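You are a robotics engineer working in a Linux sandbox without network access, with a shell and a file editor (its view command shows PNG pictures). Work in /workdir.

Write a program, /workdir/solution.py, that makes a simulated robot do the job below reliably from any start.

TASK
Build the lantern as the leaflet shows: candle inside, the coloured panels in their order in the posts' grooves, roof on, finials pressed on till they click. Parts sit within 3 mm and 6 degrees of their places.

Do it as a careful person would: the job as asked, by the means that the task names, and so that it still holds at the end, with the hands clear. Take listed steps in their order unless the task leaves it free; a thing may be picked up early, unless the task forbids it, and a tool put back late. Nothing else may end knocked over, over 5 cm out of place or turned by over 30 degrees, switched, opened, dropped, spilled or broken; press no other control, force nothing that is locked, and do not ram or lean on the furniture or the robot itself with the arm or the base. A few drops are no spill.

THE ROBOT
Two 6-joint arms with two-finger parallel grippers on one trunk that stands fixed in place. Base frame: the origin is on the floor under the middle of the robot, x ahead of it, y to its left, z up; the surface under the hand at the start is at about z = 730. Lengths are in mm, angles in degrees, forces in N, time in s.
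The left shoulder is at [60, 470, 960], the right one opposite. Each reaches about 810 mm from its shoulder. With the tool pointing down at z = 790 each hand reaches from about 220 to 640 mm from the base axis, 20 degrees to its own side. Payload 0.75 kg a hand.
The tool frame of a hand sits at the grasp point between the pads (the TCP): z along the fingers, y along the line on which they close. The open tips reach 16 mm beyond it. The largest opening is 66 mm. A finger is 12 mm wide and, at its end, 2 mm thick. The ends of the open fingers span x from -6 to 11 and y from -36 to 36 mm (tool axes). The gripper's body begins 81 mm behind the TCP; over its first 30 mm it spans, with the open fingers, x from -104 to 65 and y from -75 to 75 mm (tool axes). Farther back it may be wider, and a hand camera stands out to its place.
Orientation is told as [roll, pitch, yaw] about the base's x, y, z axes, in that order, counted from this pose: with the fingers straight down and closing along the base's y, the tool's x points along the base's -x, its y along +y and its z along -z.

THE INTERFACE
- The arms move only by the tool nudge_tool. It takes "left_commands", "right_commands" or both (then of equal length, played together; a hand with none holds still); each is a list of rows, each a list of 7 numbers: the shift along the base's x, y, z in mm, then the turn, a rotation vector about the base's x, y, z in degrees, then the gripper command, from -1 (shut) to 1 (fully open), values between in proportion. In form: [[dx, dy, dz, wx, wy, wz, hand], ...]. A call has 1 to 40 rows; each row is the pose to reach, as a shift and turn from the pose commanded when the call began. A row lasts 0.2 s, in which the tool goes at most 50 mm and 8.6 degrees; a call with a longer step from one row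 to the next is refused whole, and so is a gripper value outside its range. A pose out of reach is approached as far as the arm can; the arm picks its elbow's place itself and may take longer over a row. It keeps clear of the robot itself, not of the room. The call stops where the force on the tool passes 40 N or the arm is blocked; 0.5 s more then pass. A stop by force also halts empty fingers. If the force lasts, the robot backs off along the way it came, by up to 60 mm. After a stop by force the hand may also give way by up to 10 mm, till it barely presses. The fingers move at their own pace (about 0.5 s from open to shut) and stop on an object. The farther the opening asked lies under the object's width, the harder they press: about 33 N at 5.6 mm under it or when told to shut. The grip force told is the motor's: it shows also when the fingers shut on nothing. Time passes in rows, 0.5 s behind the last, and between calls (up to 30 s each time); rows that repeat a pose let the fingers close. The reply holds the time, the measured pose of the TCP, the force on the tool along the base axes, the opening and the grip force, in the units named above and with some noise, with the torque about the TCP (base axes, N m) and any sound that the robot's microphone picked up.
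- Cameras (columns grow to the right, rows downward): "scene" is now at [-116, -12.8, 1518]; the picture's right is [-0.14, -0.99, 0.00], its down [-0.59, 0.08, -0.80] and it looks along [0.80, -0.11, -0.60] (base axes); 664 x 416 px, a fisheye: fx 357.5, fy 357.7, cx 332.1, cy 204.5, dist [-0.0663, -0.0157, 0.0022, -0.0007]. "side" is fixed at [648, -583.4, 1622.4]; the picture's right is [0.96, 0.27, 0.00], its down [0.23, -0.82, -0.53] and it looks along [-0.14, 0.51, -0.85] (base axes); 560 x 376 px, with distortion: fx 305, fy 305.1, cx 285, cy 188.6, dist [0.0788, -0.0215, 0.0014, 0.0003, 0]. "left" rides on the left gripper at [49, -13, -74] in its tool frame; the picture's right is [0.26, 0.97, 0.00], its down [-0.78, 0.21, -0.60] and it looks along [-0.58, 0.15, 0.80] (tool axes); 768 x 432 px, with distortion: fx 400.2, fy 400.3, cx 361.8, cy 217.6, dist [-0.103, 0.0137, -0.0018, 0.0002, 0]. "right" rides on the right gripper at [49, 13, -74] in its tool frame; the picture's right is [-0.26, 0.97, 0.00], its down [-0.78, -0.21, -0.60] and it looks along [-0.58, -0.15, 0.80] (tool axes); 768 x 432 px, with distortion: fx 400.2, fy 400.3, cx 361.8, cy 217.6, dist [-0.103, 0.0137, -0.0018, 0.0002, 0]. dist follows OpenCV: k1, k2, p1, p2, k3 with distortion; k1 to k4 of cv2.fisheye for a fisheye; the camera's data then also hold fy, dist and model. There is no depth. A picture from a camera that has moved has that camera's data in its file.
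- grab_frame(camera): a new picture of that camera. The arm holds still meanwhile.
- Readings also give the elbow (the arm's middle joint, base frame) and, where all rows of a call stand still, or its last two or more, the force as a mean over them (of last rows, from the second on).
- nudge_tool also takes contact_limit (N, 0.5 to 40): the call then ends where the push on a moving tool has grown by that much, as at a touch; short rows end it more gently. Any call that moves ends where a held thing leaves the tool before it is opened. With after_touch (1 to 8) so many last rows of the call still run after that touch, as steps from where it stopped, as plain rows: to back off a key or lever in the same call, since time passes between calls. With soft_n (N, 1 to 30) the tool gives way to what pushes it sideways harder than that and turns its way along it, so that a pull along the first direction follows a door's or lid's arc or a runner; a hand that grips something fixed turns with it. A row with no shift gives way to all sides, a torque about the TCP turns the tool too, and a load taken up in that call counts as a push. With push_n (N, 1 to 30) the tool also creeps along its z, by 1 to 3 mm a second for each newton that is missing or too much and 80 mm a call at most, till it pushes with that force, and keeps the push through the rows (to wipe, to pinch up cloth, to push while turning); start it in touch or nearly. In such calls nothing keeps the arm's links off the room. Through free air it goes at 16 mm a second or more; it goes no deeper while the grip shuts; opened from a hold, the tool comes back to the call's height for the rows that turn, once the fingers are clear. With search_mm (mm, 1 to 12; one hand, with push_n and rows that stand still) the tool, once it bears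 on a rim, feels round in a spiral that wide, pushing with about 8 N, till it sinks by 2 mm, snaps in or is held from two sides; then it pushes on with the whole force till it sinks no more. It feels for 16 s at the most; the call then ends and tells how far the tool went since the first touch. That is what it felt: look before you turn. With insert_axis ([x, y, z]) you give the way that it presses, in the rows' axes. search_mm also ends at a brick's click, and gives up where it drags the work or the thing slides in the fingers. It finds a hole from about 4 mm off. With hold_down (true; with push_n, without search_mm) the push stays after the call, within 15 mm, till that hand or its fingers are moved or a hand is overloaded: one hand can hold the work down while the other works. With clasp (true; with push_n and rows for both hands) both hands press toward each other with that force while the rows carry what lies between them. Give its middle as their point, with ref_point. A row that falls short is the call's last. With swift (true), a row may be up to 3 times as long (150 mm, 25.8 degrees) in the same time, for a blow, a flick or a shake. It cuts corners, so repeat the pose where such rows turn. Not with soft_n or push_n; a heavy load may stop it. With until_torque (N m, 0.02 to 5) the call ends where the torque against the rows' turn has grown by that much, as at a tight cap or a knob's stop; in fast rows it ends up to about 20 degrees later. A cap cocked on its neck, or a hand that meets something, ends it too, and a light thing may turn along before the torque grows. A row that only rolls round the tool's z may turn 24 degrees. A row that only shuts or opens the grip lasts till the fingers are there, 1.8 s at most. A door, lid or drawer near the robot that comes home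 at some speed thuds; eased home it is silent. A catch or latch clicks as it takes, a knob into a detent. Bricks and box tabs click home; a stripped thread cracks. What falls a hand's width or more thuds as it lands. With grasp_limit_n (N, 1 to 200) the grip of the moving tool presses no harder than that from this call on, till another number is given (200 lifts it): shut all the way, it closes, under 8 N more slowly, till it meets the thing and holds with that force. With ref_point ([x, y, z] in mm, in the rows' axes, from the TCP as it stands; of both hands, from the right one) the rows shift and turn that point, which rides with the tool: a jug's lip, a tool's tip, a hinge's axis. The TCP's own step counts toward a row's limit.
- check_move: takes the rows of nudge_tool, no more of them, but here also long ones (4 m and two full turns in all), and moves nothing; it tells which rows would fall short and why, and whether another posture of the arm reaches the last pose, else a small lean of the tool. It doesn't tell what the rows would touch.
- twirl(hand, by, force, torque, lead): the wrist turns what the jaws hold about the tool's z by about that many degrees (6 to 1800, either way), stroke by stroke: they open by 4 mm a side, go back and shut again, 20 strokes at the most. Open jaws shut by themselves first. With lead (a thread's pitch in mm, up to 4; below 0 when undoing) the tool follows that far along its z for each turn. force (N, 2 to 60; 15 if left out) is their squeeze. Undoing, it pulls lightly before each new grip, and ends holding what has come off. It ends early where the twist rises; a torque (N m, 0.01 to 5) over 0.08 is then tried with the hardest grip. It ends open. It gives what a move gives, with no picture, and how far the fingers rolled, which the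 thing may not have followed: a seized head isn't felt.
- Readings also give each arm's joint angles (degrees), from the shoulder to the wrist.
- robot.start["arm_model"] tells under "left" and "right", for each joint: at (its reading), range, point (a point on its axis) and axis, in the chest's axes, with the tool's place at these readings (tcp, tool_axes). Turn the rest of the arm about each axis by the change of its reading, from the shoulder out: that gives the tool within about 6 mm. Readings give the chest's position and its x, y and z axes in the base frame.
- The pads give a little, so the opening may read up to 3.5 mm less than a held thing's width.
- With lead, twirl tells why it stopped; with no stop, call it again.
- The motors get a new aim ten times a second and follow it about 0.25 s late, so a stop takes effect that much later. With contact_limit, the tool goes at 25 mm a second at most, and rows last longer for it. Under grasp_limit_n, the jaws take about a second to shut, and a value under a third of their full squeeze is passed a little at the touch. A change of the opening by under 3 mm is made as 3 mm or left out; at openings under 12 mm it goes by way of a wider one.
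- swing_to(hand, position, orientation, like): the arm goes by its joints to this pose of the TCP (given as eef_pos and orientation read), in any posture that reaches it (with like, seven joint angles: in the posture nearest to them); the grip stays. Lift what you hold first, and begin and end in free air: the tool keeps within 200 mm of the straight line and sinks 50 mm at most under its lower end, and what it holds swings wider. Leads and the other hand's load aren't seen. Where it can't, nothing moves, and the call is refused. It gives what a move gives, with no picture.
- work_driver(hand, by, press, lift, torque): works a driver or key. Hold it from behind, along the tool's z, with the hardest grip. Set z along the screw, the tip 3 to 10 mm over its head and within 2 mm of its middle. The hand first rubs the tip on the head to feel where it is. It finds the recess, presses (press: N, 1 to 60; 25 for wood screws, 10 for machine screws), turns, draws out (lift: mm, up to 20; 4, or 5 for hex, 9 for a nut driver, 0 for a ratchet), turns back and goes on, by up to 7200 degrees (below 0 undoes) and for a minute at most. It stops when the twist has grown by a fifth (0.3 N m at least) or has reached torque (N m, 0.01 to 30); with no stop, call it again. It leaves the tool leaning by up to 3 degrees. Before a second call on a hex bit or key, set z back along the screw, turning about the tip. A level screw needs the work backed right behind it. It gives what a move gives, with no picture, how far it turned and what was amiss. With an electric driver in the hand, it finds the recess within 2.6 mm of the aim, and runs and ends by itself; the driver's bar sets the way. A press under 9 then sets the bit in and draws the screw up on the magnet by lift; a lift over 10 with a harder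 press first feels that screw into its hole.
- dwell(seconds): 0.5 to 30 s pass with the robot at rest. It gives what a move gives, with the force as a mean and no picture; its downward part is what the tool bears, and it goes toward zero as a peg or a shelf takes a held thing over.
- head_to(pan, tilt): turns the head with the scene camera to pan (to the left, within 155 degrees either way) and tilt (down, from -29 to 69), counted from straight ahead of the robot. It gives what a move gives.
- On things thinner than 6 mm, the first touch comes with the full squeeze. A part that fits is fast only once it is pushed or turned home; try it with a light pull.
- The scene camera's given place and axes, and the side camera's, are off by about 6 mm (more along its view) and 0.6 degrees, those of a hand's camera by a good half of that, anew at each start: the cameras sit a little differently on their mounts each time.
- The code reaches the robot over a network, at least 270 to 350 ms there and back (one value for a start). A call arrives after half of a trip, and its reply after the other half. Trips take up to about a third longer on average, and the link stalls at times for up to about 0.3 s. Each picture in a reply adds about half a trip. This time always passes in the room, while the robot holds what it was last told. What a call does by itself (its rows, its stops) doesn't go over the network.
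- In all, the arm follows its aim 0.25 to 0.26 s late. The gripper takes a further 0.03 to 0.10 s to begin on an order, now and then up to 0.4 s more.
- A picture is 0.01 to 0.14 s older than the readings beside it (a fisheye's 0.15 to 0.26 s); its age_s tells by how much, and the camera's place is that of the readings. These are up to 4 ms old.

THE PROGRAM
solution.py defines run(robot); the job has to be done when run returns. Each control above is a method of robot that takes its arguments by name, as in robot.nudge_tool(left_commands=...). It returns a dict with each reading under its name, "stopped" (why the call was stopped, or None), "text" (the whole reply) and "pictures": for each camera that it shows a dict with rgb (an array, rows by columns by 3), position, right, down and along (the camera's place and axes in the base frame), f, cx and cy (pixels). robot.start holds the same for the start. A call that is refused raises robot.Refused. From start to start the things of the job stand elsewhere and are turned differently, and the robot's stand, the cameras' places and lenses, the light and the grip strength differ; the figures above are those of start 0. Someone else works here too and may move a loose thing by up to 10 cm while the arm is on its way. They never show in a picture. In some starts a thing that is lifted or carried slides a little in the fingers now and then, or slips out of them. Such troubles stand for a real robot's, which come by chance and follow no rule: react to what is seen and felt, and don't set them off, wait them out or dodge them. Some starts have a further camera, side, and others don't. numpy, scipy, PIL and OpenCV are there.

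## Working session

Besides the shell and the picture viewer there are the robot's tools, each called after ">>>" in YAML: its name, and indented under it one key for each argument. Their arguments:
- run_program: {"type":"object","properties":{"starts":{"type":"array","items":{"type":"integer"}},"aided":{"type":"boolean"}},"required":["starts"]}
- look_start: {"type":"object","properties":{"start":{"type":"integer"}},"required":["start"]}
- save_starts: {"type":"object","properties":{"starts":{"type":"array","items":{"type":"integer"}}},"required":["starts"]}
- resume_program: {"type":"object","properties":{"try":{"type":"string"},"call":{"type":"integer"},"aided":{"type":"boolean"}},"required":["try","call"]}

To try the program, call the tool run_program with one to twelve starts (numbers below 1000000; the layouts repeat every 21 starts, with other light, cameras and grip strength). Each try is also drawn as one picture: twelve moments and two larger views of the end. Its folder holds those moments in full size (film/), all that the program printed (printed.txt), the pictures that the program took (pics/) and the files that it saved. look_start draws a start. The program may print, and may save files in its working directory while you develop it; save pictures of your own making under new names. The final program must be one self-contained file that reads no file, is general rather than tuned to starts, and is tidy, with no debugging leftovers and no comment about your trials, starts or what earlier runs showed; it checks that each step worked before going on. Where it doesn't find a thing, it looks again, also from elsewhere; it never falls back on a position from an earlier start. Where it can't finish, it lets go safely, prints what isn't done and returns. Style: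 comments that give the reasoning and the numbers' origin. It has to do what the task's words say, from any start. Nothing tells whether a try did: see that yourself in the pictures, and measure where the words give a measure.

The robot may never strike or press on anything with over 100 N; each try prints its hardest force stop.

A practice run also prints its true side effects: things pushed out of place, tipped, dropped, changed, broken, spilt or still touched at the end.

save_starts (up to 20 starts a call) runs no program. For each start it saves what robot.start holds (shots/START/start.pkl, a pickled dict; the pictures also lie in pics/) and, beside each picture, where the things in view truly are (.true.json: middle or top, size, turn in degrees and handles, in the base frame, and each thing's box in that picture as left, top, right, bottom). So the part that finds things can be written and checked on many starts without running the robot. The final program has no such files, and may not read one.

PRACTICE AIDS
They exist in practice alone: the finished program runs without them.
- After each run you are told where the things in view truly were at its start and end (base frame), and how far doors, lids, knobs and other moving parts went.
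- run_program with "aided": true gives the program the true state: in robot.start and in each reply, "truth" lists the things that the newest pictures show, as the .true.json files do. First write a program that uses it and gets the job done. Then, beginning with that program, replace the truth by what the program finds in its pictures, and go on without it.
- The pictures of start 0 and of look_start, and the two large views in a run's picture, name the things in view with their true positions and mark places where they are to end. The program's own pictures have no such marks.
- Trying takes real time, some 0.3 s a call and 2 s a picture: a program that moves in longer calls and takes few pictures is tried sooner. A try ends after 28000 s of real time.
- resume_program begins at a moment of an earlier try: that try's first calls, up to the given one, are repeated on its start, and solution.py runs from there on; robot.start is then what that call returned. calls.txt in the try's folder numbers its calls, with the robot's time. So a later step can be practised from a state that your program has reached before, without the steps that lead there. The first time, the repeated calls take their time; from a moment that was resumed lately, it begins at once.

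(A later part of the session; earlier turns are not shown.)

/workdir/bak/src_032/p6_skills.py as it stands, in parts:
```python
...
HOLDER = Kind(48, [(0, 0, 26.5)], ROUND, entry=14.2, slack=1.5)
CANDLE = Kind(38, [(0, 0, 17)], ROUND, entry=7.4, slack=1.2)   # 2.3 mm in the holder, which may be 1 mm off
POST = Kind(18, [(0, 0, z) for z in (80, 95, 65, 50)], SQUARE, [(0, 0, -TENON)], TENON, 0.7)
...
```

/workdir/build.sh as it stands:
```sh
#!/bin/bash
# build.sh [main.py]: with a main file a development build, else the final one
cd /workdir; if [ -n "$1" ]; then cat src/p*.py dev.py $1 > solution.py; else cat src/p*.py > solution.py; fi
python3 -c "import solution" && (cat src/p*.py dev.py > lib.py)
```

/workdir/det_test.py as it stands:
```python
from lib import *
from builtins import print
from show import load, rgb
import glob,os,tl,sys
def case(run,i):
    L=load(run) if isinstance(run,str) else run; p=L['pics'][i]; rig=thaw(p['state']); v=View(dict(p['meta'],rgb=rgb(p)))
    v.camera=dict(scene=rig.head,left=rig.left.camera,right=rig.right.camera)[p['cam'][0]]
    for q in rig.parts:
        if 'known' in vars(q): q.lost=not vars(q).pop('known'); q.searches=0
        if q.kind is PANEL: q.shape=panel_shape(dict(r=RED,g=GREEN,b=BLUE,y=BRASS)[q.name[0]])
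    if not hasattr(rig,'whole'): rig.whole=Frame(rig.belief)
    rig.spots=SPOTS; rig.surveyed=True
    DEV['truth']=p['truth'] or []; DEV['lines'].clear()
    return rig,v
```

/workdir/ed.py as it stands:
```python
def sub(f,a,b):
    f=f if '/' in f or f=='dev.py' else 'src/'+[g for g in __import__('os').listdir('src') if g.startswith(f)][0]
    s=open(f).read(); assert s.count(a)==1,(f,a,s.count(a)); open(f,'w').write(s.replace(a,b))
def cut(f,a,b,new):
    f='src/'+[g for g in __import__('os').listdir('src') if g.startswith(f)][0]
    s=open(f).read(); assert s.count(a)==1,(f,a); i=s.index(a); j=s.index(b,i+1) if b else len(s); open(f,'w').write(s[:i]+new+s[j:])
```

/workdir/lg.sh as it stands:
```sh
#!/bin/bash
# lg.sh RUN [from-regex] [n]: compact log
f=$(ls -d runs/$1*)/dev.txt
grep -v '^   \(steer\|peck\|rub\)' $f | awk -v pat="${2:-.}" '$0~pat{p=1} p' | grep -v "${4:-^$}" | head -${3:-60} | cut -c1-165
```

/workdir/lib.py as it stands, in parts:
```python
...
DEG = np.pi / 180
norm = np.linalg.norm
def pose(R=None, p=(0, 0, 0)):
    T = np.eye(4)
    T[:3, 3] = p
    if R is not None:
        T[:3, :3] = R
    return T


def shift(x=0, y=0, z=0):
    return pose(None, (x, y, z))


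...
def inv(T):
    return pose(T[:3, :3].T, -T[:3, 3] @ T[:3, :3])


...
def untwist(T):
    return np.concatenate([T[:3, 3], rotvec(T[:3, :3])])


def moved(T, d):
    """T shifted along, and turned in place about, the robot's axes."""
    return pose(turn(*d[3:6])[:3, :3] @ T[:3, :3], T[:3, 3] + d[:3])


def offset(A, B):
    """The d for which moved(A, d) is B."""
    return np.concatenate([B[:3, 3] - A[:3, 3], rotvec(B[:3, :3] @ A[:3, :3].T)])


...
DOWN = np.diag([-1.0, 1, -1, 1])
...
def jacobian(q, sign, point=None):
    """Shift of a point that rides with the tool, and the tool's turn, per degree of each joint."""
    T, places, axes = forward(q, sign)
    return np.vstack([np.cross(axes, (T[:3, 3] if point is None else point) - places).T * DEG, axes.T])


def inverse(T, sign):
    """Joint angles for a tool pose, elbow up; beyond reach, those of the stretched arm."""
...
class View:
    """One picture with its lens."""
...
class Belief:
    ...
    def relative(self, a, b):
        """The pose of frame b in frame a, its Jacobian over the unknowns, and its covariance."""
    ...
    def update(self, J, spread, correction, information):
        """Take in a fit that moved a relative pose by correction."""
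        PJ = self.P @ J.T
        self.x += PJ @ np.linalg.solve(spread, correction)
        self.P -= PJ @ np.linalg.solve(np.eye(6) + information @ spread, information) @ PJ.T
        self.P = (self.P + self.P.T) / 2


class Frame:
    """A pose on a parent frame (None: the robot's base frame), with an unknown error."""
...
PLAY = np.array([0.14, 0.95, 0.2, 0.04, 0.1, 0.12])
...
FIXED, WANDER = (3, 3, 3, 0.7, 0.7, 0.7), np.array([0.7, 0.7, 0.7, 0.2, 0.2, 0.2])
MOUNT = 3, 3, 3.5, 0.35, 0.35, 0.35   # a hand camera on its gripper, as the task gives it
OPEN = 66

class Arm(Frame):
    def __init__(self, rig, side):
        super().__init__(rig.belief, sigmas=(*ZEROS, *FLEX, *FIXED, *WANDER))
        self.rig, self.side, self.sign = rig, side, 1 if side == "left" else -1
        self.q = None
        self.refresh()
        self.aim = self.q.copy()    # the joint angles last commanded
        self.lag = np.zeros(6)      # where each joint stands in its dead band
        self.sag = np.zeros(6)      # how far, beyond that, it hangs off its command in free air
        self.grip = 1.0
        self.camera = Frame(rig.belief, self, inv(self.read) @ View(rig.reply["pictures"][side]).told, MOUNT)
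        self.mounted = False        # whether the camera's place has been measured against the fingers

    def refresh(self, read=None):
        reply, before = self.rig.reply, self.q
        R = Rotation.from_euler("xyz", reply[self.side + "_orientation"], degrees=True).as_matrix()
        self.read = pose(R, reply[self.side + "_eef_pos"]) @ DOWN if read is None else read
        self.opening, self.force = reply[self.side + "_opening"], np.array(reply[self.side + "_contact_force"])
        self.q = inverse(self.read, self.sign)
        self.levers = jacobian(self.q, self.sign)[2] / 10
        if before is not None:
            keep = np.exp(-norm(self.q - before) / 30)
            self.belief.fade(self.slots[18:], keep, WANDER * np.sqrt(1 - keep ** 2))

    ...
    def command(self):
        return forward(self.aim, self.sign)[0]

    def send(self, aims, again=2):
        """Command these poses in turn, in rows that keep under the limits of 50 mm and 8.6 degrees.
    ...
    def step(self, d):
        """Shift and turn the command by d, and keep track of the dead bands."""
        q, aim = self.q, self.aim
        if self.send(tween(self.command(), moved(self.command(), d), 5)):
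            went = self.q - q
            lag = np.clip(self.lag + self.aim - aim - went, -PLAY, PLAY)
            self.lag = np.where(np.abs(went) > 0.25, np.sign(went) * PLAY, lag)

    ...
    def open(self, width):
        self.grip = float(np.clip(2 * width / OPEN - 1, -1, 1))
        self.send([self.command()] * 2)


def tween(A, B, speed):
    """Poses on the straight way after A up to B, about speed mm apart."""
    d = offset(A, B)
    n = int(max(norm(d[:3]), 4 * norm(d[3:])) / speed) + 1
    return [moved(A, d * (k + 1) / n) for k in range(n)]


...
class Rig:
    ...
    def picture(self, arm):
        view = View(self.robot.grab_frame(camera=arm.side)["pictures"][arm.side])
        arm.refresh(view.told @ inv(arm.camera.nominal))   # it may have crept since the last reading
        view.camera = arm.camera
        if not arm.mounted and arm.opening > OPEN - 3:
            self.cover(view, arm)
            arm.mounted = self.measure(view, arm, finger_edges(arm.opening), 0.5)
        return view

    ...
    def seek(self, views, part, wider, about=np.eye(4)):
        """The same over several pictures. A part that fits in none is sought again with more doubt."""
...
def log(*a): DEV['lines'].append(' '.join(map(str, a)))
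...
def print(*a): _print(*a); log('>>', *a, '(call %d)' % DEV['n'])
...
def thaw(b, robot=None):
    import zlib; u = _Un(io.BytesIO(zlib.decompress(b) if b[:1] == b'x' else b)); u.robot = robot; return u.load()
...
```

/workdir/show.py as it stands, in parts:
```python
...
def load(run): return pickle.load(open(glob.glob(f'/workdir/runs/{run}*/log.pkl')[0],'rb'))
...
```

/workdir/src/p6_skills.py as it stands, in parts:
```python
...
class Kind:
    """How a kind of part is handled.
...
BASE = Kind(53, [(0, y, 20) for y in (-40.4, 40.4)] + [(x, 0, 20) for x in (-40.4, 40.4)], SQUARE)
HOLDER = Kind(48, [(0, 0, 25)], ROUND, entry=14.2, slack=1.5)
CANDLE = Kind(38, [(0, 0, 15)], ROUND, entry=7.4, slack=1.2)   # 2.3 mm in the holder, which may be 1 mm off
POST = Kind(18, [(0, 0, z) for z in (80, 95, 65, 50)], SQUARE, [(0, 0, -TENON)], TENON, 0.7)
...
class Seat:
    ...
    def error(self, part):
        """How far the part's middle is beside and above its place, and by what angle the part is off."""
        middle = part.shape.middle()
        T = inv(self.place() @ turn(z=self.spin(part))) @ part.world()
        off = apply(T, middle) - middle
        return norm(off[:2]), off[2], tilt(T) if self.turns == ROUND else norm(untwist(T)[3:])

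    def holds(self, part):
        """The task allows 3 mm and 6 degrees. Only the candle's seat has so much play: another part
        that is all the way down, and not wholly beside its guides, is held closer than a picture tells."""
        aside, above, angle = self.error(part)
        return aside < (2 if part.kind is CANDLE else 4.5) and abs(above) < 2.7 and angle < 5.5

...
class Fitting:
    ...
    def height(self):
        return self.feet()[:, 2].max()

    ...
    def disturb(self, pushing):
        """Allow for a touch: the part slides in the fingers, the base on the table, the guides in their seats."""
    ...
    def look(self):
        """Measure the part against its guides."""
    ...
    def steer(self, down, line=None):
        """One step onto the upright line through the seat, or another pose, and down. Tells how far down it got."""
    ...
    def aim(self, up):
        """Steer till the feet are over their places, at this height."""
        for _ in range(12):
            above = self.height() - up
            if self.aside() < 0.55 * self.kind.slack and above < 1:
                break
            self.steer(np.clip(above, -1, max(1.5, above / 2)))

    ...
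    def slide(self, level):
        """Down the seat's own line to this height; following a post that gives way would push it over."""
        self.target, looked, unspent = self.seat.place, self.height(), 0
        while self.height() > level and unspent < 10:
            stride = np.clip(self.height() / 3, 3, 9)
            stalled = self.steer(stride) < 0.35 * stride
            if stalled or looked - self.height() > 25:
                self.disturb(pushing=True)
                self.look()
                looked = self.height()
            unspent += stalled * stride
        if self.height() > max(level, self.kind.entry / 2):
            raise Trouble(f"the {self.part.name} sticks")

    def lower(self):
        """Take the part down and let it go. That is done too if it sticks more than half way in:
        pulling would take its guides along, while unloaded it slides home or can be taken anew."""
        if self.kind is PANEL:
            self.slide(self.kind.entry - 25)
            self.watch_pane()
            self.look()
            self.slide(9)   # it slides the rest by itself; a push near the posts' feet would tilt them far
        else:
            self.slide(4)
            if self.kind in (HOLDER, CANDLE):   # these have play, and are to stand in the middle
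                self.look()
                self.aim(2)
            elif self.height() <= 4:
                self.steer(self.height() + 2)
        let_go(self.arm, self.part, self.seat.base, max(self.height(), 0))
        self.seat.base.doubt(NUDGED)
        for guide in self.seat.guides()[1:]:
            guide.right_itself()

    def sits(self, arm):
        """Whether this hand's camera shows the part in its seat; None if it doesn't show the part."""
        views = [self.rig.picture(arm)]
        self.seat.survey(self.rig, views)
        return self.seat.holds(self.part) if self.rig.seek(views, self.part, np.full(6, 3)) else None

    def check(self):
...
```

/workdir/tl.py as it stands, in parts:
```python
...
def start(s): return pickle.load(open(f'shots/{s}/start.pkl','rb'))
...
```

```bash
cd /workdir; for s in 139 146; do echo $s; awk '/set_in roof/{p=1} p' runs/040_start$s/dev.txt | grep -v '   pic ' | awk '/Trouble/{print; exit} {print}' | tail -17 | cut -c1-120; done; ./lg.sh 040_start133 'set_in post' 300 'pic ' | head -24
```

```text
139
   steer off [ 0.6  0.9 24.4  0.5 -0.2 -0.2] h 25.0 a 1.3 F [ 5.7 11.1  0. ] call 857
   steer off [ 0.6  0.6 24.1  0.4 -0.2 -0.3] h 24.7 a 1.2 F [ 5.9 10.  -0.1] call 858
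   steer off [ 0.1  0.2 23.8  0.3 -0.2 -0.3] h 24.2 a 0.6 F [ 6.4 11.8 -0.5] call 859
   steer off [-0.4 -0.9 21.4  0.2 -0.  -0.3] h 21.6 a 1.3 F [ 5.9 11.5  0.1] call 860
   steer off [-0.1 -0.4 18.1  0.3 -0.2 -0.3] h 18.5 a 0.8 F [ 4.8 10.8 -0.4] call 861
   steer off [-0.1 -0.2 16.3  0.4 -0.2 -0.3] h 16.9 a 0.7 F [ 5.2 10.3  0.3] call 862
   steer off [ 0.1  0.2 13.6  0.5 -0.2 -0.4] h 14.3 a 0.6 F [ 5.1 10.2  0. ] call 863
   look off [-0.2 -0.5 13.5  0.4 -0.4 -0.5] h 14.3 a 1.1 F [ 5.1 10.2  0. ] call 865
   peck off [-0.2 -0.5 13.5  0.4 -0.4 -0.5] h 14.3 a 1.1 F [ 5.1 10.2  0. ] call 865
   steer off [ 1.2  1.4 13.7  1.  -0.5 -0.5] h 15.1 a 2.4 F [2.1 6.  0. ] call 866
   look off [-0.   0.6 14.   0.9 -0.7 -0.2] h 15.3 a 0.7 F [2.1 6.  0. ] call 868
   steer off [ 1.8 -0.3 16.4  0.9  0.  -0.2] h 17.2 a 2.0 F [ -5.2 -11.1  -5. ] call 869
   look off [ 0.7 -1.2 16.8  0.7 -0.1 -0.3] h 17.5 a 1.8 F [ -5.2 -11.1  -5. ] call 871
   steer off [ 1.5  0.3 10.8  0.2  0.2  0. ] h 11.2 a 1.5 F [-5.3 -9.7 -3.3] call 872
   steer off [ 0.6  2.6 10.8  0.5  0.1  0.2] h 11.2 a 2.9 F [2.1 2.5 1.4] call 873
   look off [-0.3  1.5 10.9  0.4 -0.1  0.2] h 11.3 a 1.8 F [2.1 2.5 1.4] call 875
>> Trouble: the roof sticks (call 875)
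146
   look off [-0.8 -0.3 26.   0.3 -0.1 -0.1] h 26.4 a 0.9 F [ 5.5 10.2 -0.3] call 703
   watch off [-0.9  1.2 28.1  0.5 -0.1 -0.1] h 28.7 a 1.7 F [ 2.2  4.2 -1.7] call 705
   look off [-1.7  0.5 28.4  0.7 -0.2 -0. ] h 29.1 a 1.8 F [ 2.2  4.2 -1.7] call 707
   steer off [ 1.4  0.7 25.9  0.8 -0.1 -0.1] h 26.7 a 1.7 F [4.2 8.5 0.4] call 708
   steer off [ 0.  -0.2 23.2  0.5  0.   0. ] h 23.7 a 0.2 F [ 6.8 10.2  0.6] call 709
   steer off [-0.8 -0.8 18.9  0.4  0.1 -0. ] h 19.3 a 1.2 F [ 7.8 11.5  1.2] call 710
   steer off [-0.5  0.2 16.8  0.7 -0.   0.1] h 17.4 a 0.6 F [ 5.3  9.3 -0.2] call 711
   steer off [ 0.   0.4 14.2  0.7 -0.1  0.1] h 15.0 a 0.5 F [5.  8.9 0.2] call 712
   look off [-0.1 -0.7 14.   0.8 -0.1 -0.1] h 14.8 a 0.8 F [5.  8.9 0.2] call 714
   peck off [-0.1 -0.7 14.   0.8 -0.1 -0.1] h 14.8 a 0.8 F [5.  8.9 0.2] call 714
   steer off [-0.   1.7 13.3  1.2 -0.2 -0. ] h 14.5 a 1.7 F [4.6 7.3 1.1] call 715
   look off [-0.1 -0.2 13.3  1.1 -0.3 -0.1] h 14.5 a 0.3 F [4.6 7.3 1.1] call 717
   steer off [-0.5  0.  14.3  0.8 -0.4 -0.2] h 15.3 a 0.7 F [-4.7 -8.1 -4.4] call 718
   look off [-0.7 -1.5 14.3  0.8 -0.5 -0.1] h 15.4 a 1.8 F [-4.7 -8.1 -4.4] call 720
   steer off [ 0.8  3.  13.7  1.  -0.5 -0.1] h 15.1 a 3.2 F [ -6.3 -11.   -4.3] call 721
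   look off [ 0.5  1.4 13.3  0.9 -0.5 -0.1] h 14.5 a 1.6 F [ -6.3 -11.   -4.3] call 723
>> Trouble: the roof sticks (call 723)
== call 178 t 341: set_in post
   watch off [-1.3  0.2 33.9 -1.2 -0.2 -0. ] h 33.9 a 1.2 F [0.1 0.2 2.3] call 180
   look off [-0.1 -0.1 37.1 -1.4 -2.2 -0.5] h 37.1 a 0.6 F [0.1 0.2 2.3] call 182
   look off [-2.5 -2.8 18.1 -0.   0.2 -0.1] h 18.1 a 3.8 F [-0.3 -0.3  2.5] call 187
   watch off [-1.1 -0.6 16.2  0.2  0.3 -0.1] h 16.2 a 1.2 F [-0.2  2.1  1.1] call 188
   look off [-3.8 -1.9 16.   0.1  0.6 -0.1] h 16.0 a 4.4 F [-0.2  2.1  1.1] call 190
   look off [-2.8 -1.2 13.5 -0.8  0.9  0. ] h 13.5 a 3.3 F [-1.4  2.9  7.1] call 200
   look off [-4.4  1.2 20.7  0.3  1.6 -0.1] h 20.7 a 4.9 F [-3.1  7.3 -0.7] call 203
   look off [-0.9 -2.8 20.1 -0.1 -0.1 -0. ] h 20.1 a 2.9 F [ 4.6 -7.  -0.9] call 208
   watch off [ 0.5 -1.2 20.9 -0.1 -0.2 -0.1] h 20.9 a 1.3 F [ 2.5 -4.6 -1.6] call 209
   look off [-1.7 -2.7 20.8 -0.2 -0.2 -0. ] h 20.8 a 3.2 F [ 2.5 -4.6 -1.6] call 211
   look off [-1.  -1.6 13.3 -1.8 -0.9 -0.5] h 13.3 a 2.2 F [-0.8  1.3  2.9] call 224
   look off [ 0.1 -1.8 23.9 -1.  -0.5 -0.4] h 23.9 a 2.1 F [-1.8  3.8 -2.4] call 227
   look off [-2.3 -4.5 21.  -0.2  0.1  0.3] h 21.0 a 5.1 F [ 1.2 -0.8  1.5] call 232
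   watch off [-1.1 -2.1 19.1  0.1  0.1  0.2] h 19.1 a 2.3 F [-0.1  0.  -0.5] call 233
   look off [-3.5 -3.2 19.2  0.   0.4  0.2] h 19.2 a 4.8 F [-0.1  0.  -0.5] call 235
   look off [-2.1 -1.3 13.5 -1.9  0.1  0.3] h 13.5 a 2.8 F [-0.2 -0.6 12.2] call 255
   look off [-5.9 -3.1 21.7 -1.7  0.1  0.3] h 21.7 a 6.8 F [ 3.1 -8.8 -1.3] call 260
   look off [-0.5 -2.8 18.5 -0.1 -0.2  0.1] h 18.5 a 2.8 F [-0.2  0.7  2.4] call 265
   watch off [ 0.9 -0.  16.5  0.2 -0.2  0.1] h 16.5 a 0.9 F [-0.2  0.4  1.6] call 266
   look off [-1.4 -1.8 16.1  0.1 -0.1  0.1] h 16.1 a 2.2 F [-0.2  0.4  1.6] call 268
   look off [-2.4 -0.9 13.4 -0.6 -0.3 -0.4] h 13.4 a 2.5 F [ 0.1 -0.9  9.4] call 279
   look off [-4.4 -1.5 22.7  0.4  0.1 -0.2] h 22.7 a 4.7 F [-2.5  7.6 -0.7] call 282
   look off [-2.7 -0.3 14.7  0.1 -0.2  0.2] h 14.7 a 2.6 F [ 0.9 -1.9  1.6] call 287
```

```bash
cd /workdir; python3 - <<'E'
import pickle,numpy as np
np.set_printoptions(suppress=True,linewidth=200,precision=2)
for run,a,b in (('040_start139',860,873),('040_start146',710,721)):
    L=pickle.load(open('runs/%s/log.pkl'%run,'rb'))
    for c in L['calls'][a-1:b]:
        r=c['r']
        if c['name']!='nudge_tool': continue
        s=[k for k in c['kw']][0]; side=s.split('_')[0]
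        print(c['n'],len(c['kw'][s]),np.array(c['kw'][s][-1][:6]).round(1),r[side+'_eef_pos'],r[side+'_orientation'],r[side+'_joint angles'],r[side+'_contact_force'])
E
```

```text
860 1 [ 2.  -1.3 -1.1  0.   0.   0. ] [313.0, 8.3, 954.2] [-2.4, -4.9, 79.9] [62.4, 35.5, 0.0, 57.6, -0.9, 81.5, -17.3] [5.9, 11.5, 0.1]
861 2 [-1.8  1.7 -5.3  0.   0.   0. ] [313.1, 8.6, 950.9] [-2.5, -5.1, 79.9] [62.4, 35.5, 0.0, 58.3, -0.9, 80.6, -17.3] [4.8, 10.8, -0.4]
862 1 [ 0.1  0.5 -3.   0.   0.   0. ] [313.1, 8.7, 949.1] [-2.5, -5.2, 79.9] [62.4, 35.5, 0.0, 58.7, -0.9, 80.1, -17.3] [5.2, 10.3, 0.3]
863 1 [ 1.3 -0.4 -3.   0.   0.   0. ] [313.3, 9.0, 946.4] [-2.5, -5.3, 79.9] [62.4, 35.5, 0.0, 59.3, -0.9, 79.5, -17.3] [5.1, 10.2, 0.0]
866 2 [ 2.2  0.7 -4.8  0.   0.   0. ] [313.8, 10.0, 946.6] [-2.7, -5.8, 79.9] [62.5, 35.4, 0.0, 59.4, -0.9, 78.9, -17.3] [2.1, 6.0, 0.0]
869 2 [ 1.2 -0.6 -5.1 -1.   0.8  0.2] [315.3, 8.4, 949.0] [-2.2, -5.6, 79.8] [62.0, 35.4, 0.0, 58.8, -0.4, 79.8, -17.7] [-5.2, -11.1, -5.0]
872 2 [-2.7  3.1 -5.8 -0.8  0.   0.6] [315.4, 9.8, 943.3] [-2.1, -4.9, 80.1] [62.1, 36.5, 0.0, 58.1, -0.5, 80.2, -17.8] [-5.3, -9.7, -3.3]
873 1 [-1.8 -0.9 -2.5  0.   0.   0. ] [314.3, 11.8, 943.3] [-2.2, -5.2, 80.3] [62.4, 36.5, 0.0, 58.1, -0.5, 79.9, -17.8] [2.1, 2.5, 1.4]
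710 1 [ 0.   0.3 -2.3  0.   0.   0. ] [309.4, -2.2, 953.7] [5.5, -1.4, 84.7] [59.8, 38.5, 0.0, 52.5, 5.6, 90.1, -25.1] [7.8, 11.5, 1.2]
711 2 [ 2.7 -0.5 -5.3  0.   0.   0. ] [309.6, -1.5, 951.6] [5.4, -1.7, 84.7] [59.8, 38.5, 0.0, 52.9, 5.6, 89.4, -25.1] [5.3, 9.3, -0.2]
712 1 [ 0.5 -0.2 -3.   0.   0.   0. ] [310.0, -1.4, 949.0] [5.3, -1.8, 84.7] [59.8, 38.4, 0.0, 53.5, 5.6, 88.7, -25.2] [5.0, 8.9, 0.2]
715 2 [-1.9  2.6 -5.   0.   0.   0. ] [310.4, -0.3, 948.0] [5.2, -2.2, 84.7] [59.8, 38.4, 0.0, 53.8, 5.6, 88.1, -25.2] [4.6, 7.3, 1.1]
718 2 [ 0.   0.9 -4.8 -1.3  0.4  0.1] [309.7, -1.0, 948.9] [5.0, -1.8, 84.7] [60.0, 38.3, 0.0, 53.7, 5.3, 88.5, -25.0] [-4.7, -8.1, -4.4]
721 2 [ 1.   2.3 -5.1  0.   0.   0. ] [311.2, 1.9, 948.2] [4.9, -2.0, 84.8] [60.0, 39.1, 0.0, 52.4, 5.3, 88.8, -25.0] [-6.3, -11.0, -4.3]
```

```bash
cd /workdir; cat > st8.py <<'E'
from det_test import *
for run in sys.argv[1:]:
    L=pickle.load(open('runs/%s/log.pkl'%run,'rb')); C={c['n']:c for c in L['calls']}
    for side in 'left','right':
        D=[]
        for p in L['pics']:
            if p['cam'][0]!=side: continue
            r=C[p['n']]['r']; m=p['meta']
            told=pose(Rotation.from_matrix(np.stack([m['right'],m['down'],m['along']],1)).as_matrix(),m['position'])
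            k=p['n']
            while side+'_eef_pos' not in C[k]['r']: k-=1
            r=C[k]['r']; R=Rotation.from_euler('xyz',r[side+'_orientation'],degrees=True).as_matrix()
            if not D: nominal=getattr(thaw(p['state']),side).camera.nominal
            D.append(untwist(inv(pose(R,r[side+'_eef_pos'])@DOWN)@told@inv(nominal)))
        D=np.array(D); print(run,side,len(D),'median',np.median(D,0).round(2),'mad',np.median(abs(D-np.median(D,0)),0).round(2))
print(C[p['n']]['r'].keys())
E
python3 st8.py 040_start133 032_start133 040_start146 040_start139 040_start143 040_start131
```

```text
040_start133 left 175 median [-1.09 -2.12  0.13  0.04 -0.06 -0.03] mad [0.44 0.33 0.32 0.03 0.03 0.02]
040_start133 right 134 median [ 1.85 -0.64  0.17 -0.07 -0.02 -0.03] mad [0.88 0.29 0.44 0.03 0.03 0.02]
032_start133 left 175 median [-1.12 -2.14  0.03  0.04 -0.06 -0.03] mad [0.57 0.33 0.27 0.02 0.04 0.03]
032_start133 right 132 median [ 1.57 -0.76  0.33 -0.06  0.   -0.03] mad [0.26 0.12 0.13 0.03 0.03 0.02]
040_start146 left 140 median [-0.12 -1.31 -0.11 -0.    0.03 -0.  ] mad [0.32 0.53 0.23 0.03 0.04 0.03]
040_start146 right 96 median [ 1.35  0.18  0.04  0.07  0.05 -0.03] mad [0.28 0.26 0.22 0.04 0.03 0.03]
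040_start139 left 151 median [ 1.29 -0.21 -0.03  0.    0.09  0.  ] mad [0.43 0.3  0.3  0.03 0.06 0.03]
040_start139 right 103 median [ 0.79  1.32 -0.3   0.15  0.07 -0.03] mad [0.25 0.49 0.3  0.04 0.05 0.03]
040_start143 left 117 median [-0.3   1.25  0.58 -0.03  0.07  0.02] mad [0.29 0.66 0.27 0.03 0.03 0.03]
040_start143 right 74 median [-1.02 -0.66  0.55  0.05 -0.05 -0.03] mad [0.34 0.65 0.22 0.04 0.03 0.03]
040_start131 left 55 median [-0.43 -1.32  0.42 -0.11 -0.04  0.08] mad [0.28 0.45 0.26 0.04 0.07 0.04]
040_start131 right 53 median [ 1.13 -0.15  0.68  0.09  0.03 -0.05] mad [0.49 0.61 0.34 0.03 0.07 0.05]
dict_keys(['stopped', 'taken', 'truth'])
```

```bash
cd /workdir; cat > st9.py <<'E'
from det_test import *
for run in sys.argv[1:]:
    L=pickle.load(open('runs/%s/log.pkl'%run,'rb')); C={c['n']:c for c in L['calls']}
    for side in 'left','right':
        A=[];y=[];Q=[]
        for p in L['pics']:
            if p['cam'][0]!=side: continue
            m=p['meta']; k=p['n']
            while side+'_eef_pos' not in C[k]['r']: k-=1
            r=C[k]['r']; R=(pose(Rotation.from_euler('xyz',r[side+'_orientation'],degrees=True).as_matrix())@DOWN)[:3,:3]
            A.append(np.c_[np.eye(3),R]); y.append(np.array(m['position'])-r[side+'_eef_pos']); Q.append(p['n']-k)
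        A=np.array(A); y=np.array(y); x=np.linalg.lstsq(A.reshape(-1,6),y.ravel(),rcond=None)[0]; res=y-A@x
        rig=thaw(L['pics'][0]['state'])
        print(run,side,'base bias',x[:3].round(2),'mount',x[3:].round(2),'nominal',getattr(rig,side).camera.nominal[:3,3].round(2),'res',res.std(0).round(2))
E
python3 st9.py 040_start133 040_start146 040_start139 040_start143; python3 - <<'E'
import pickle,numpy as np
from scipy.spatial.transform import Rotation
for s in 0,1,2,3:
    r=pickle.load(open('/workdir/shots/%d/start.pkl'%s,'rb'))
    for side in 'left','right':
        R=Rotation.from_euler('xyz',r[side+'_orientation'],degrees=True).as_matrix()@np.diag([-1,1,-1]); p=r['pictures'][side]
        print(s,side,((np.array(p['position'])-r[side+'_eef_pos'])@R).round(2),end='   ')
    print()
print({k:v for k,v in p.items() if k!='rgb'})
E
```

```text
040_start133 left base bias [-1.58  0.32  0.03] mount [ 48.52 -12.88 -74.  ] nominal [ 50.15 -12.15 -74.37] res [0.24 0.27 0.38]
040_start133 right base bias [ 1.46 -0.31 -0.93] mount [ 48.51  12.94 -74.03] nominal [ 46.99  12.54 -73.39] res [0.22 0.31 0.41]
040_start146 left base bias [-0.63  0.68 -0.03] mount [ 48.55 -12.85 -73.94] nominal [ 49.22 -11.93 -73.99] res [0.21 0.34 0.35]
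040_start146 right base bias [ 0.58 -0.6  -0.63] mount [ 48.63  12.93 -74.03] nominal [ 48.02  12.04 -73.69] res [0.31 0.3  0.36]
040_start139 left base bias [ 0.55  1.05 -0.26] mount [ 48.47 -12.89 -74.19] nominal [ 48.02 -11.75 -74.17] res [0.3  0.34 0.38]
040_start139 right base bias [-0.41 -0.94 -0.86] mount [ 48.5   13.01 -74.05] nominal [ 48.8   11.96 -73.26] res [0.26 0.32 0.44]
040_start143 left base bias [ 0.64 -1.15 -0.01] mount [ 48.55 -12.9  -73.97] nominal [ 47.98 -13.92 -74.25] res [0.3  0.33 0.32]
040_start143 right base bias [-0.52  1.08 -0.94] mount [ 48.45  12.88 -74.16] nominal [ 49.06  13.87 -73.54] res [0.29 0.31 0.32]
0 left [ 47.35 -12.02 -74.22]   0 right [ 49.42  12.14 -73.58]   
1 left [ 47.37 -12.33 -74.36]   1 right [ 49.68  12.89 -73.43]   
2 left [ 46.92 -13.61 -74.14]   2 right [ 49.84  13.41 -73.24]   
3 left [ 49.48 -13.01 -74.26]   3 right [ 47.59  12.91 -73.51]   
{'position': array([ 227.5,  -79.2, 1147.8]), 'right': array([ 0.2548,  0.9669, -0.0109]), 'down': array([ 0.779 , -0.1986,  0.5948]), 'along': array([ 0.5729, -0.16  , -0.8038]), 'f': 400.2, 'cx': 361.8, 'cy': 217.6, 'fy': 400.3, 'dist': array([-0.103 ,  0.0137, -0.0018,  0.0002,  0.    ]), 'model': 'radial', 'age_s': 0.049}
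```

```bash
cd /workdir; cat > st9.py <<'E'
from det_test import *
for run in sys.argv[1:]:
    L=pickle.load(open('runs/%s/log.pkl'%run,'rb')); C={c['n']:c for c in L['calls']}
    for side in 'left','right':
        y=[];Q=[];X=[];nx=[]
        for p in L['pics']:
            if p['cam'][0]!=side: continue
            m=p['meta']; k=p['n']
            while side+'_eef_pos' not in C[k]['r']: k-=1
            r=C[k]['r']; R=(pose(Rotation.from_euler('xyz',r[side+'_orientation'],degrees=True).as_matrix())@DOWN)[:3,:3]
            y.append(np.array(m['position'])-r[side+'_eef_pos']-R@(48.5,-12.9 if side=='left' else 12.9,-74)); Q.append(side+'_commands' in C[k]['kw']); X.append(r[side+'_eef_pos'])
        y=np.array(y); Q=np.array(Q); X=np.array(X)
        print(run,side,'just moved',Q.sum(),y[Q].mean(0).round(2),y[Q].std(0).round(2),'idle',(~Q).sum(),y[~Q].mean(0).round(2),y[~Q].std(0).round(2))
    r=L['calls'][0]['r']; print({k:v for k,v in r.items() if 'chest' in k})
E
python3 st9.py 040_start133 040_start146 040_start139
```

```text
040_start133 left just moved 105 [-1.55  0.31 -0.01] [0.27 0.31 0.45] idle 70 [-1.61  0.38  0.09] [0.19 0.17 0.22]
040_start133 right just moved 59 [ 1.44 -0.25 -1.14] [0.3  0.43 0.49] idle 75 [ 1.42 -0.39 -0.72] [0.14 0.16 0.16]
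{'chest position': [0.1, -0.1, 959.9], 'chest axes': [[1.0, 0.0, 0.0], [0.0, 1.0, 0.0], [0.0, 0.0, 1.0]]}
040_start146 left just moved 72 [-0.59  0.64 -0.21] [0.25 0.44 0.43] idle 68 [-0.63  0.78  0.03] [0.17 0.17 0.15]
040_start146 right just moved 56 [ 0.54 -0.65 -0.76] [0.39 0.37 0.42] idle 40 [ 0.55 -0.76 -0.48] [0.14 0.16 0.17]
{'chest position': [0.0, -0.1, 959.9], 'chest axes': [[1.0, 0.0, 0.0], [0.0, 1.0, 0.0], [0.0, 0.0, 1.0]]}
040_start139 left just moved 90 [ 0.59  1.   -0.18] [0.36 0.4  0.44] idle 61 [0.53 1.2  0.08] [0.18 0.14 0.18]
040_start139 right just moved 51 [-0.48 -0.89 -1.03] [0.35 0.41 0.5 ] idle 52 [-0.5  -1.03 -0.61] [0.14 0.16 0.23]
{'chest position': [0.0, -0.0, 960.1], 'chest axes': [[1.0, 0.0, 0.0], [0.0, 1.0, 0.0], [0.0, 0.0, 1.0]]}
```

```bash
cd /workdir; cat > st10.py <<'E'
from det_test import *
from scipy.optimize import least_squares
rows=[]
for run in sys.argv[1:]:
    L=pickle.load(open('runs/%s/log.pkl'%run,'rb')); prev=None; out=[]
    for c in L['calls']:
        r=c['r']
        if 'left_eef_pos' not in r: continue
        if prev and c['name']=='nudge_tool' and not r['stopped']:
            key=list(c['kw'])[0]; side=key.split('_')[0]; sign=1 if side=='left' else -1; R=np.array(c['kw'][key]); d=R[-1,:6]
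            def st(r):
                T=pose(Rotation.from_euler('xyz',r[side+'_orientation'],degrees=True).as_matrix(),r[side+'_eef_pos'])@DOWN; q=inverse(T,sign); J=jacobian(q,sign)
                return q,J,J[:3].T@np.array(r[side+'_contact_force'])/DEG/1000+J[3:].T@np.array(r[side+'_wrist_torque'])
            q0,J,t0=st(prev); q1,_,t1=st(r)
            if len(R)<=3 and 0<norm(d[:3])<15 and abs(r[side+'_opening']-prev[side+'_opening'])<1 and np.allclose(R[:,:6],np.outer(np.arange(1,len(R)+1)/len(R),d),atol=.3):
                out.append([*np.linalg.solve(J,d),*(q1-q0),*t0,*t1])
        prev=r
    X=np.array(out); rows.append(X)
    for j in 0,1,2,4:
        da,dq,t0,t1=X[:,j],X[:,6+j],X[:,12+j],X[:,18+j]
        def f(p):
            push=(p[2]-t0)/p[0]+da; return push-np.clip(push,-p[1],p[1])-dq
        s=least_squares(f,[[.75,4.6,4,0,.65][j],[.2,1,.3,0,.2][j],0],loss='soft_l1',f_scale=.1)
        K=np.polyfit(da-dq,t1-t0,1)[0]
        print(run,'j',j+1,len(X),'K,h,t',s.x.round(2),'rms %.2f mad %.2f'%(s.fun.std(),np.median(abs(s.fun))),'| K diff %.2f'%K,'dq std %.2f da-dq std %.2f'%(dq.std(),(da-dq).std()),'t pct',np.percentile(t0,[5,25,50,75,95]).round(1))
E
python3 st10.py 040_start133 040_start146 040_start139 040_start143
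```

```text
040_start133 j 1 587 K,h,t [37.71  0.3  -0.58] rms 0.08 mad 0.03 | K diff -0.99 dq std 0.13 da-dq std 0.20 t pct [-0.6 -0.2 -0.   0.2  0.7]
040_start133 j 2 587 K,h,t [15.39  0.7  -1.77] rms 0.25 mad 0.07 | K diff 0.49 dq std 0.32 da-dq std 0.35 t pct [-4.  -1.1 -0.4  0.8  1.9]
040_start133 j 3 587 K,h,t [7.65 0.33 0.02] rms 0.29 mad 0.14 | K diff -3.84 dq std 0.68 da-dq std 0.42 t pct [-4.1 -2.  -1.   1.5  2.9]
040_start133 j 5 587 K,h,t [ 1.14e+08  1.50e-01 -8.87e+06] rms 0.22 mad 0.14 | K diff 1.91 dq std 0.75 da-dq std 0.25 t pct [-2.3 -1.3 -0.3  0.8  2.1]
040_start146 j 1 470 K,h,t [50.22  0.24 -0.22] rms 0.09 mad 0.05 | K diff -0.96 dq std 0.13 da-dq std 0.19 t pct [-0.8 -0.4 -0.1  0.2  0.6]
040_start146 j 2 470 K,h,t [27.04  0.38  3.08] rms 0.34 mad 0.10 | K diff 0.66 dq std 0.44 da-dq std 0.43 t pct [-2.  -1.1 -0.3  0.7  2.2]
040_start146 j 3 470 K,h,t [5.68 0.38 0.2 ] rms 0.49 mad 0.19 | K diff -1.89 dq std 0.96 da-dq std 0.59 t pct [-3.4 -1.7 -0.9  1.5  3.3]
040_start146 j 5 470 K,h,t [58383623.07        0.11 -3460044.82] rms 0.31 mad 0.16 | K diff 1.39 dq std 0.86 da-dq std 0.32 t pct [-2.4 -1.  -0.2  0.8  2.4]
040_start139 j 1 540 K,h,t [2085726.22       0.31  -16764.96] rms 0.08 mad 0.03 | K diff -0.87 dq std 0.10 da-dq std 0.19 t pct [-0.6 -0.2 -0.   0.2  0.7]
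040_start139 j 2 540 K,h,t [ 1.56  5.35 -5.43] rms 0.31 mad 0.08 | K diff 0.65 dq std 0.36 da-dq std 0.46 t pct [-4.2 -1.1 -0.4  0.6  2. ]
040_start139 j 3 540 K,h,t [6.65 0.39 0.17] rms 0.34 mad 0.18 | K diff -3.45 dq std 0.69 da-dq std 0.50 t pct [-3.8 -1.8 -0.9  1.3  3. ]
040_start139 j 5 540 K,h,t [ 1.02e+08  1.70e-01 -1.03e+07] rms 0.27 mad 0.16 | K diff 2.24 dq std 0.74 da-dq std 0.30 t pct [-2.4 -1.1 -0.2  0.5  2. ]
040_start143 j 1 338 K,h,t [125.56   0.31   2.04] rms 0.07 mad 0.03 | K diff -1.00 dq std 0.09 da-dq std 0.20 t pct [-0.7 -0.3  0.   0.3  0.9]
040_start143 j 2 338 K,h,t [46.96  0.26  3.62] rms 0.26 mad 0.09 | K diff 0.39 dq std 0.41 da-dq std 0.32 t pct [-2.  -1.1 -0.5  0.6  1.9]
040_start143 j 3 338 K,h,t [7.15 0.29 0.02] rms 0.31 mad 0.18 | K diff -3.03 dq std 0.74 da-dq std 0.41 t pct [-3.4 -2.  -1.   0.9  2.9]
040_start143 j 5 338 K,h,t [57702027.86        0.09 -2747055.91] rms 0.25 mad 0.15 | K diff 1.37 dq std 0.79 da-dq std 0.27 t pct [-2.9 -1.4 -0.2  0.4  2.1]
```

```bash
cd /workdir; cat > e3.py <<'E'
from ed import *
sub('p6','CANDLE = Kind(38, [(0, 0, 15)]','CANDLE = Kind(38, [(0, 0, 17)]')
sub('p6','                self.aim(2)\n','                self.aim(1.5)\n')
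sub('p6','HOLDER = Kind(48, [(0, 0, 25)]','HOLDER = Kind(48, [(0, 0, 26)]')
# bias of the readings
sub('p4','''MOUNT = 3, 3, 3.5, 0.35, 0.35, 0.35   # a hand camera on its gripper, as the task gives it
''','''EYE = np.array([48.5, -12.9, -74])    # the left camera in its tool's frame, from its pictures' data; the right mirrors it
MOUNT = 3, 3, 3.5, 0.35, 0.35, 0.35   # how far a hand camera may sit off that, as the task gives it
''')
sub('p4','''        self.q = None
        self.refresh()
        self.aim = self.q.copy()    # the joint angles last commanded
        self.lag = np.zeros(6)      # where each joint stands in its dead band
        self.sag = np.zeros(6)      # how far, beyond that, it hangs off its command in free air
        self.grip = 1.0
        self.camera = Frame(rig.belief, self, inv(self.read) @ View(rig.reply["pictures"][side]).told, MOUNT)
''','''        self.q = None
        self.refresh()
        self.aim = self.q.copy()    # the joint angles last commanded
        self.lag = np.zeros(6)      # where each joint stands in its dead band
        self.sag = np.zeros(6)      # how far, beyond that, it hangs off its command in free air
        self.grip = 1.0
        told = View(rig.reply["pictures"][side]).told
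        self.camera = Frame(rig.belief, self, pose((inv(self.read) @ told)[:3, :3], EYE * (1, self.sign, 1)), MOUNT)
        # The readings lie a millimetre or two off the camera's data, always the same way in the base frame.
        self.bias = shift(*offset(told, self.read @ self.camera.nominal)[:3])
''')
sub('p5','arm.refresh(view.told @ inv(arm.camera.nominal))','arm.refresh(arm.bias @ view.told @ inv(arm.camera.nominal))')
sub('p4','''        if before is not None:
            keep =''','''        if before is not None:
            self.lag = np.clip(self.lag - (self.q - before), -PLAY, PLAY)   # at rest, joints creep toward their commands
            keep =''')
sub('p4','''        q, aim = self.q, self.aim
        if self.send(tween(self.command(), moved(self.command(), d), 5)):
            went = self.q - q
            lag = np.clip(self.lag + self.aim - aim - went, -PLAY, PLAY)''','''        q, aim, lag = self.q, self.aim, self.lag
        if self.send(tween(self.command(), moved(self.command(), d), 5)):
            went = self.q - q
            lag = np.clip(lag + self.aim - aim - went, -PLAY, PLAY)''')
cut('p6','            stalled = self.steer(stride)','        if self.height() > max(level','''            stalled = self.steer(stride) < 0.35 * stride
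            # A joint's friction also swallows a step now and then, but reads under 2 N upward.
            unspent = stalled * (unspent + stride * (1 if self.arm.force[2] > 2 else 0.5))
            if stalled or looked - self.height() > 25:
                self.disturb(pushing=True)
                self.look()
                looked = self.height()
''')
sub('p6','aside < (2 if part.kind is CANDLE else 4.5)','aside < (2.5 if part.kind is CANDLE else 4.5)')
sub('p6','''        return self.seat.holds(self.part) if self.rig.seek(views, self.part, np.full(6, 3)) else None
''','''        if not self.rig.seek(views, self.part, np.full(6, 3)):
            return None
        # A picture tells little along its line of sight, but nothing sinks below its seat.
        if -6 < (above := self.seat.error(self.part)[1]) < 0:
            _, J, spread = self.rig.belief.relative(self.seat.base, self.part)
            self.rig.belief.update(J, spread, -above * spread[2] / (spread[2, 2] + 0.3), np.diag([0, 0, 1 / 0.3, 0, 0, 0]))
        return self.seat.holds(self.part)
''')
E
python3 e3.py && ./build.sh x0.py; grep -n "slide" -A16 src/p6_skills.py | sed -n '/def slide/,/sticks/p'; ./lg.sh 040_start142 'take post' 400 'pic \|look\|watch' | grep -B4 -A3 'free way'
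```

```text
335:    def slide(self, level):
336-        """Down the seat's own line to this height; following a post that gives way would push it over."""
337-        self.target, looked, unspent = self.seat.place, self.height(), 0
338-        while self.height() > level and unspent < 10:
339-            stride = np.clip(self.height() / 3, 3, 9)
340-            stalled = self.steer(stride) < 0.35 * stride
341-            # A joint's friction also swallows a step now and then, but reads under 2 N upward.
342-            unspent = stalled * (unspent + stride * (1 if self.arm.force[2] > 2 else 0.5))
343-            if stalled or looked - self.height() > 25:
344-                self.disturb(pushing=True)
345-                self.look()
346-                looked = self.height()
347-        if self.height() > max(level, self.kind.entry / 2):
348-            raise Trouble(f"the {self.part.name} sticks")
  plan post [602. 127. 752.] -> [263. -66. 752.] left lean 25 pads [ 0.  0. 95.] yaws 0 0 0.4s
  grip 17.3 30.1 call 261
== call 265 t 494: set_in post
  RESULT post [ 0.9 -0.2  0.5]
>> Trouble: the left hand has no free way (call 296)
== call 296 t 546: take post
  plan post [599.  69. 752.] -> [363.  34. 752.] left lean 35 pads [ 0.  0. 80.] yaws -1 -90 0.2s
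  grip 16.9 29.8 call 309
```

```bash
cd /workdir; cat > e4.py <<'E'
from ed import *
sub('p6','''        while self.height() > level and unspent < 10:
            stride''','''        for _ in range(50):
            if self.height() <= level or unspent >= 10:
                break
            stride''')
E
python3 e4.py; ./lg.sh 040_start131 'does not sit' 14; python3 show.py 040_start131 34 35 -b auto
```

```text
>> Trouble: the candle does not sit right (call 143)
== call 143 t 263: take candle
  plan candle [318. -17. 758.] -> [318. -15. 761.] left lean 0 pads [ 0.  0. 15.] yaws -60 -75 3.0s
   pic 35 candle: True found 1.00 surprise 0.9 n 84 move [ 0.2 -1.2 -0.7  0.1 -0.1 -0.1] 
   pic 36 candle: True found 0.99 surprise 2.0 n 90 move [-2.1  1.   2.   0.   0.2 -0. ] 
  grip 45.4 33.5 call 157
>> Trouble: the candle is not where it was (call 157)
== call 157 t 287: take candle
== call 160 t 292: take candle
  SEARCH pic 37 candle lost [-0.06]
  SEARCH pic 38 candle lost [-1.0]
  SEARCH pic 39 candle lost [-0.38]
  SEARCH pic 40 candle lost [-1.0]
  SEARCH pic 41 candle lost [-1.0]
```

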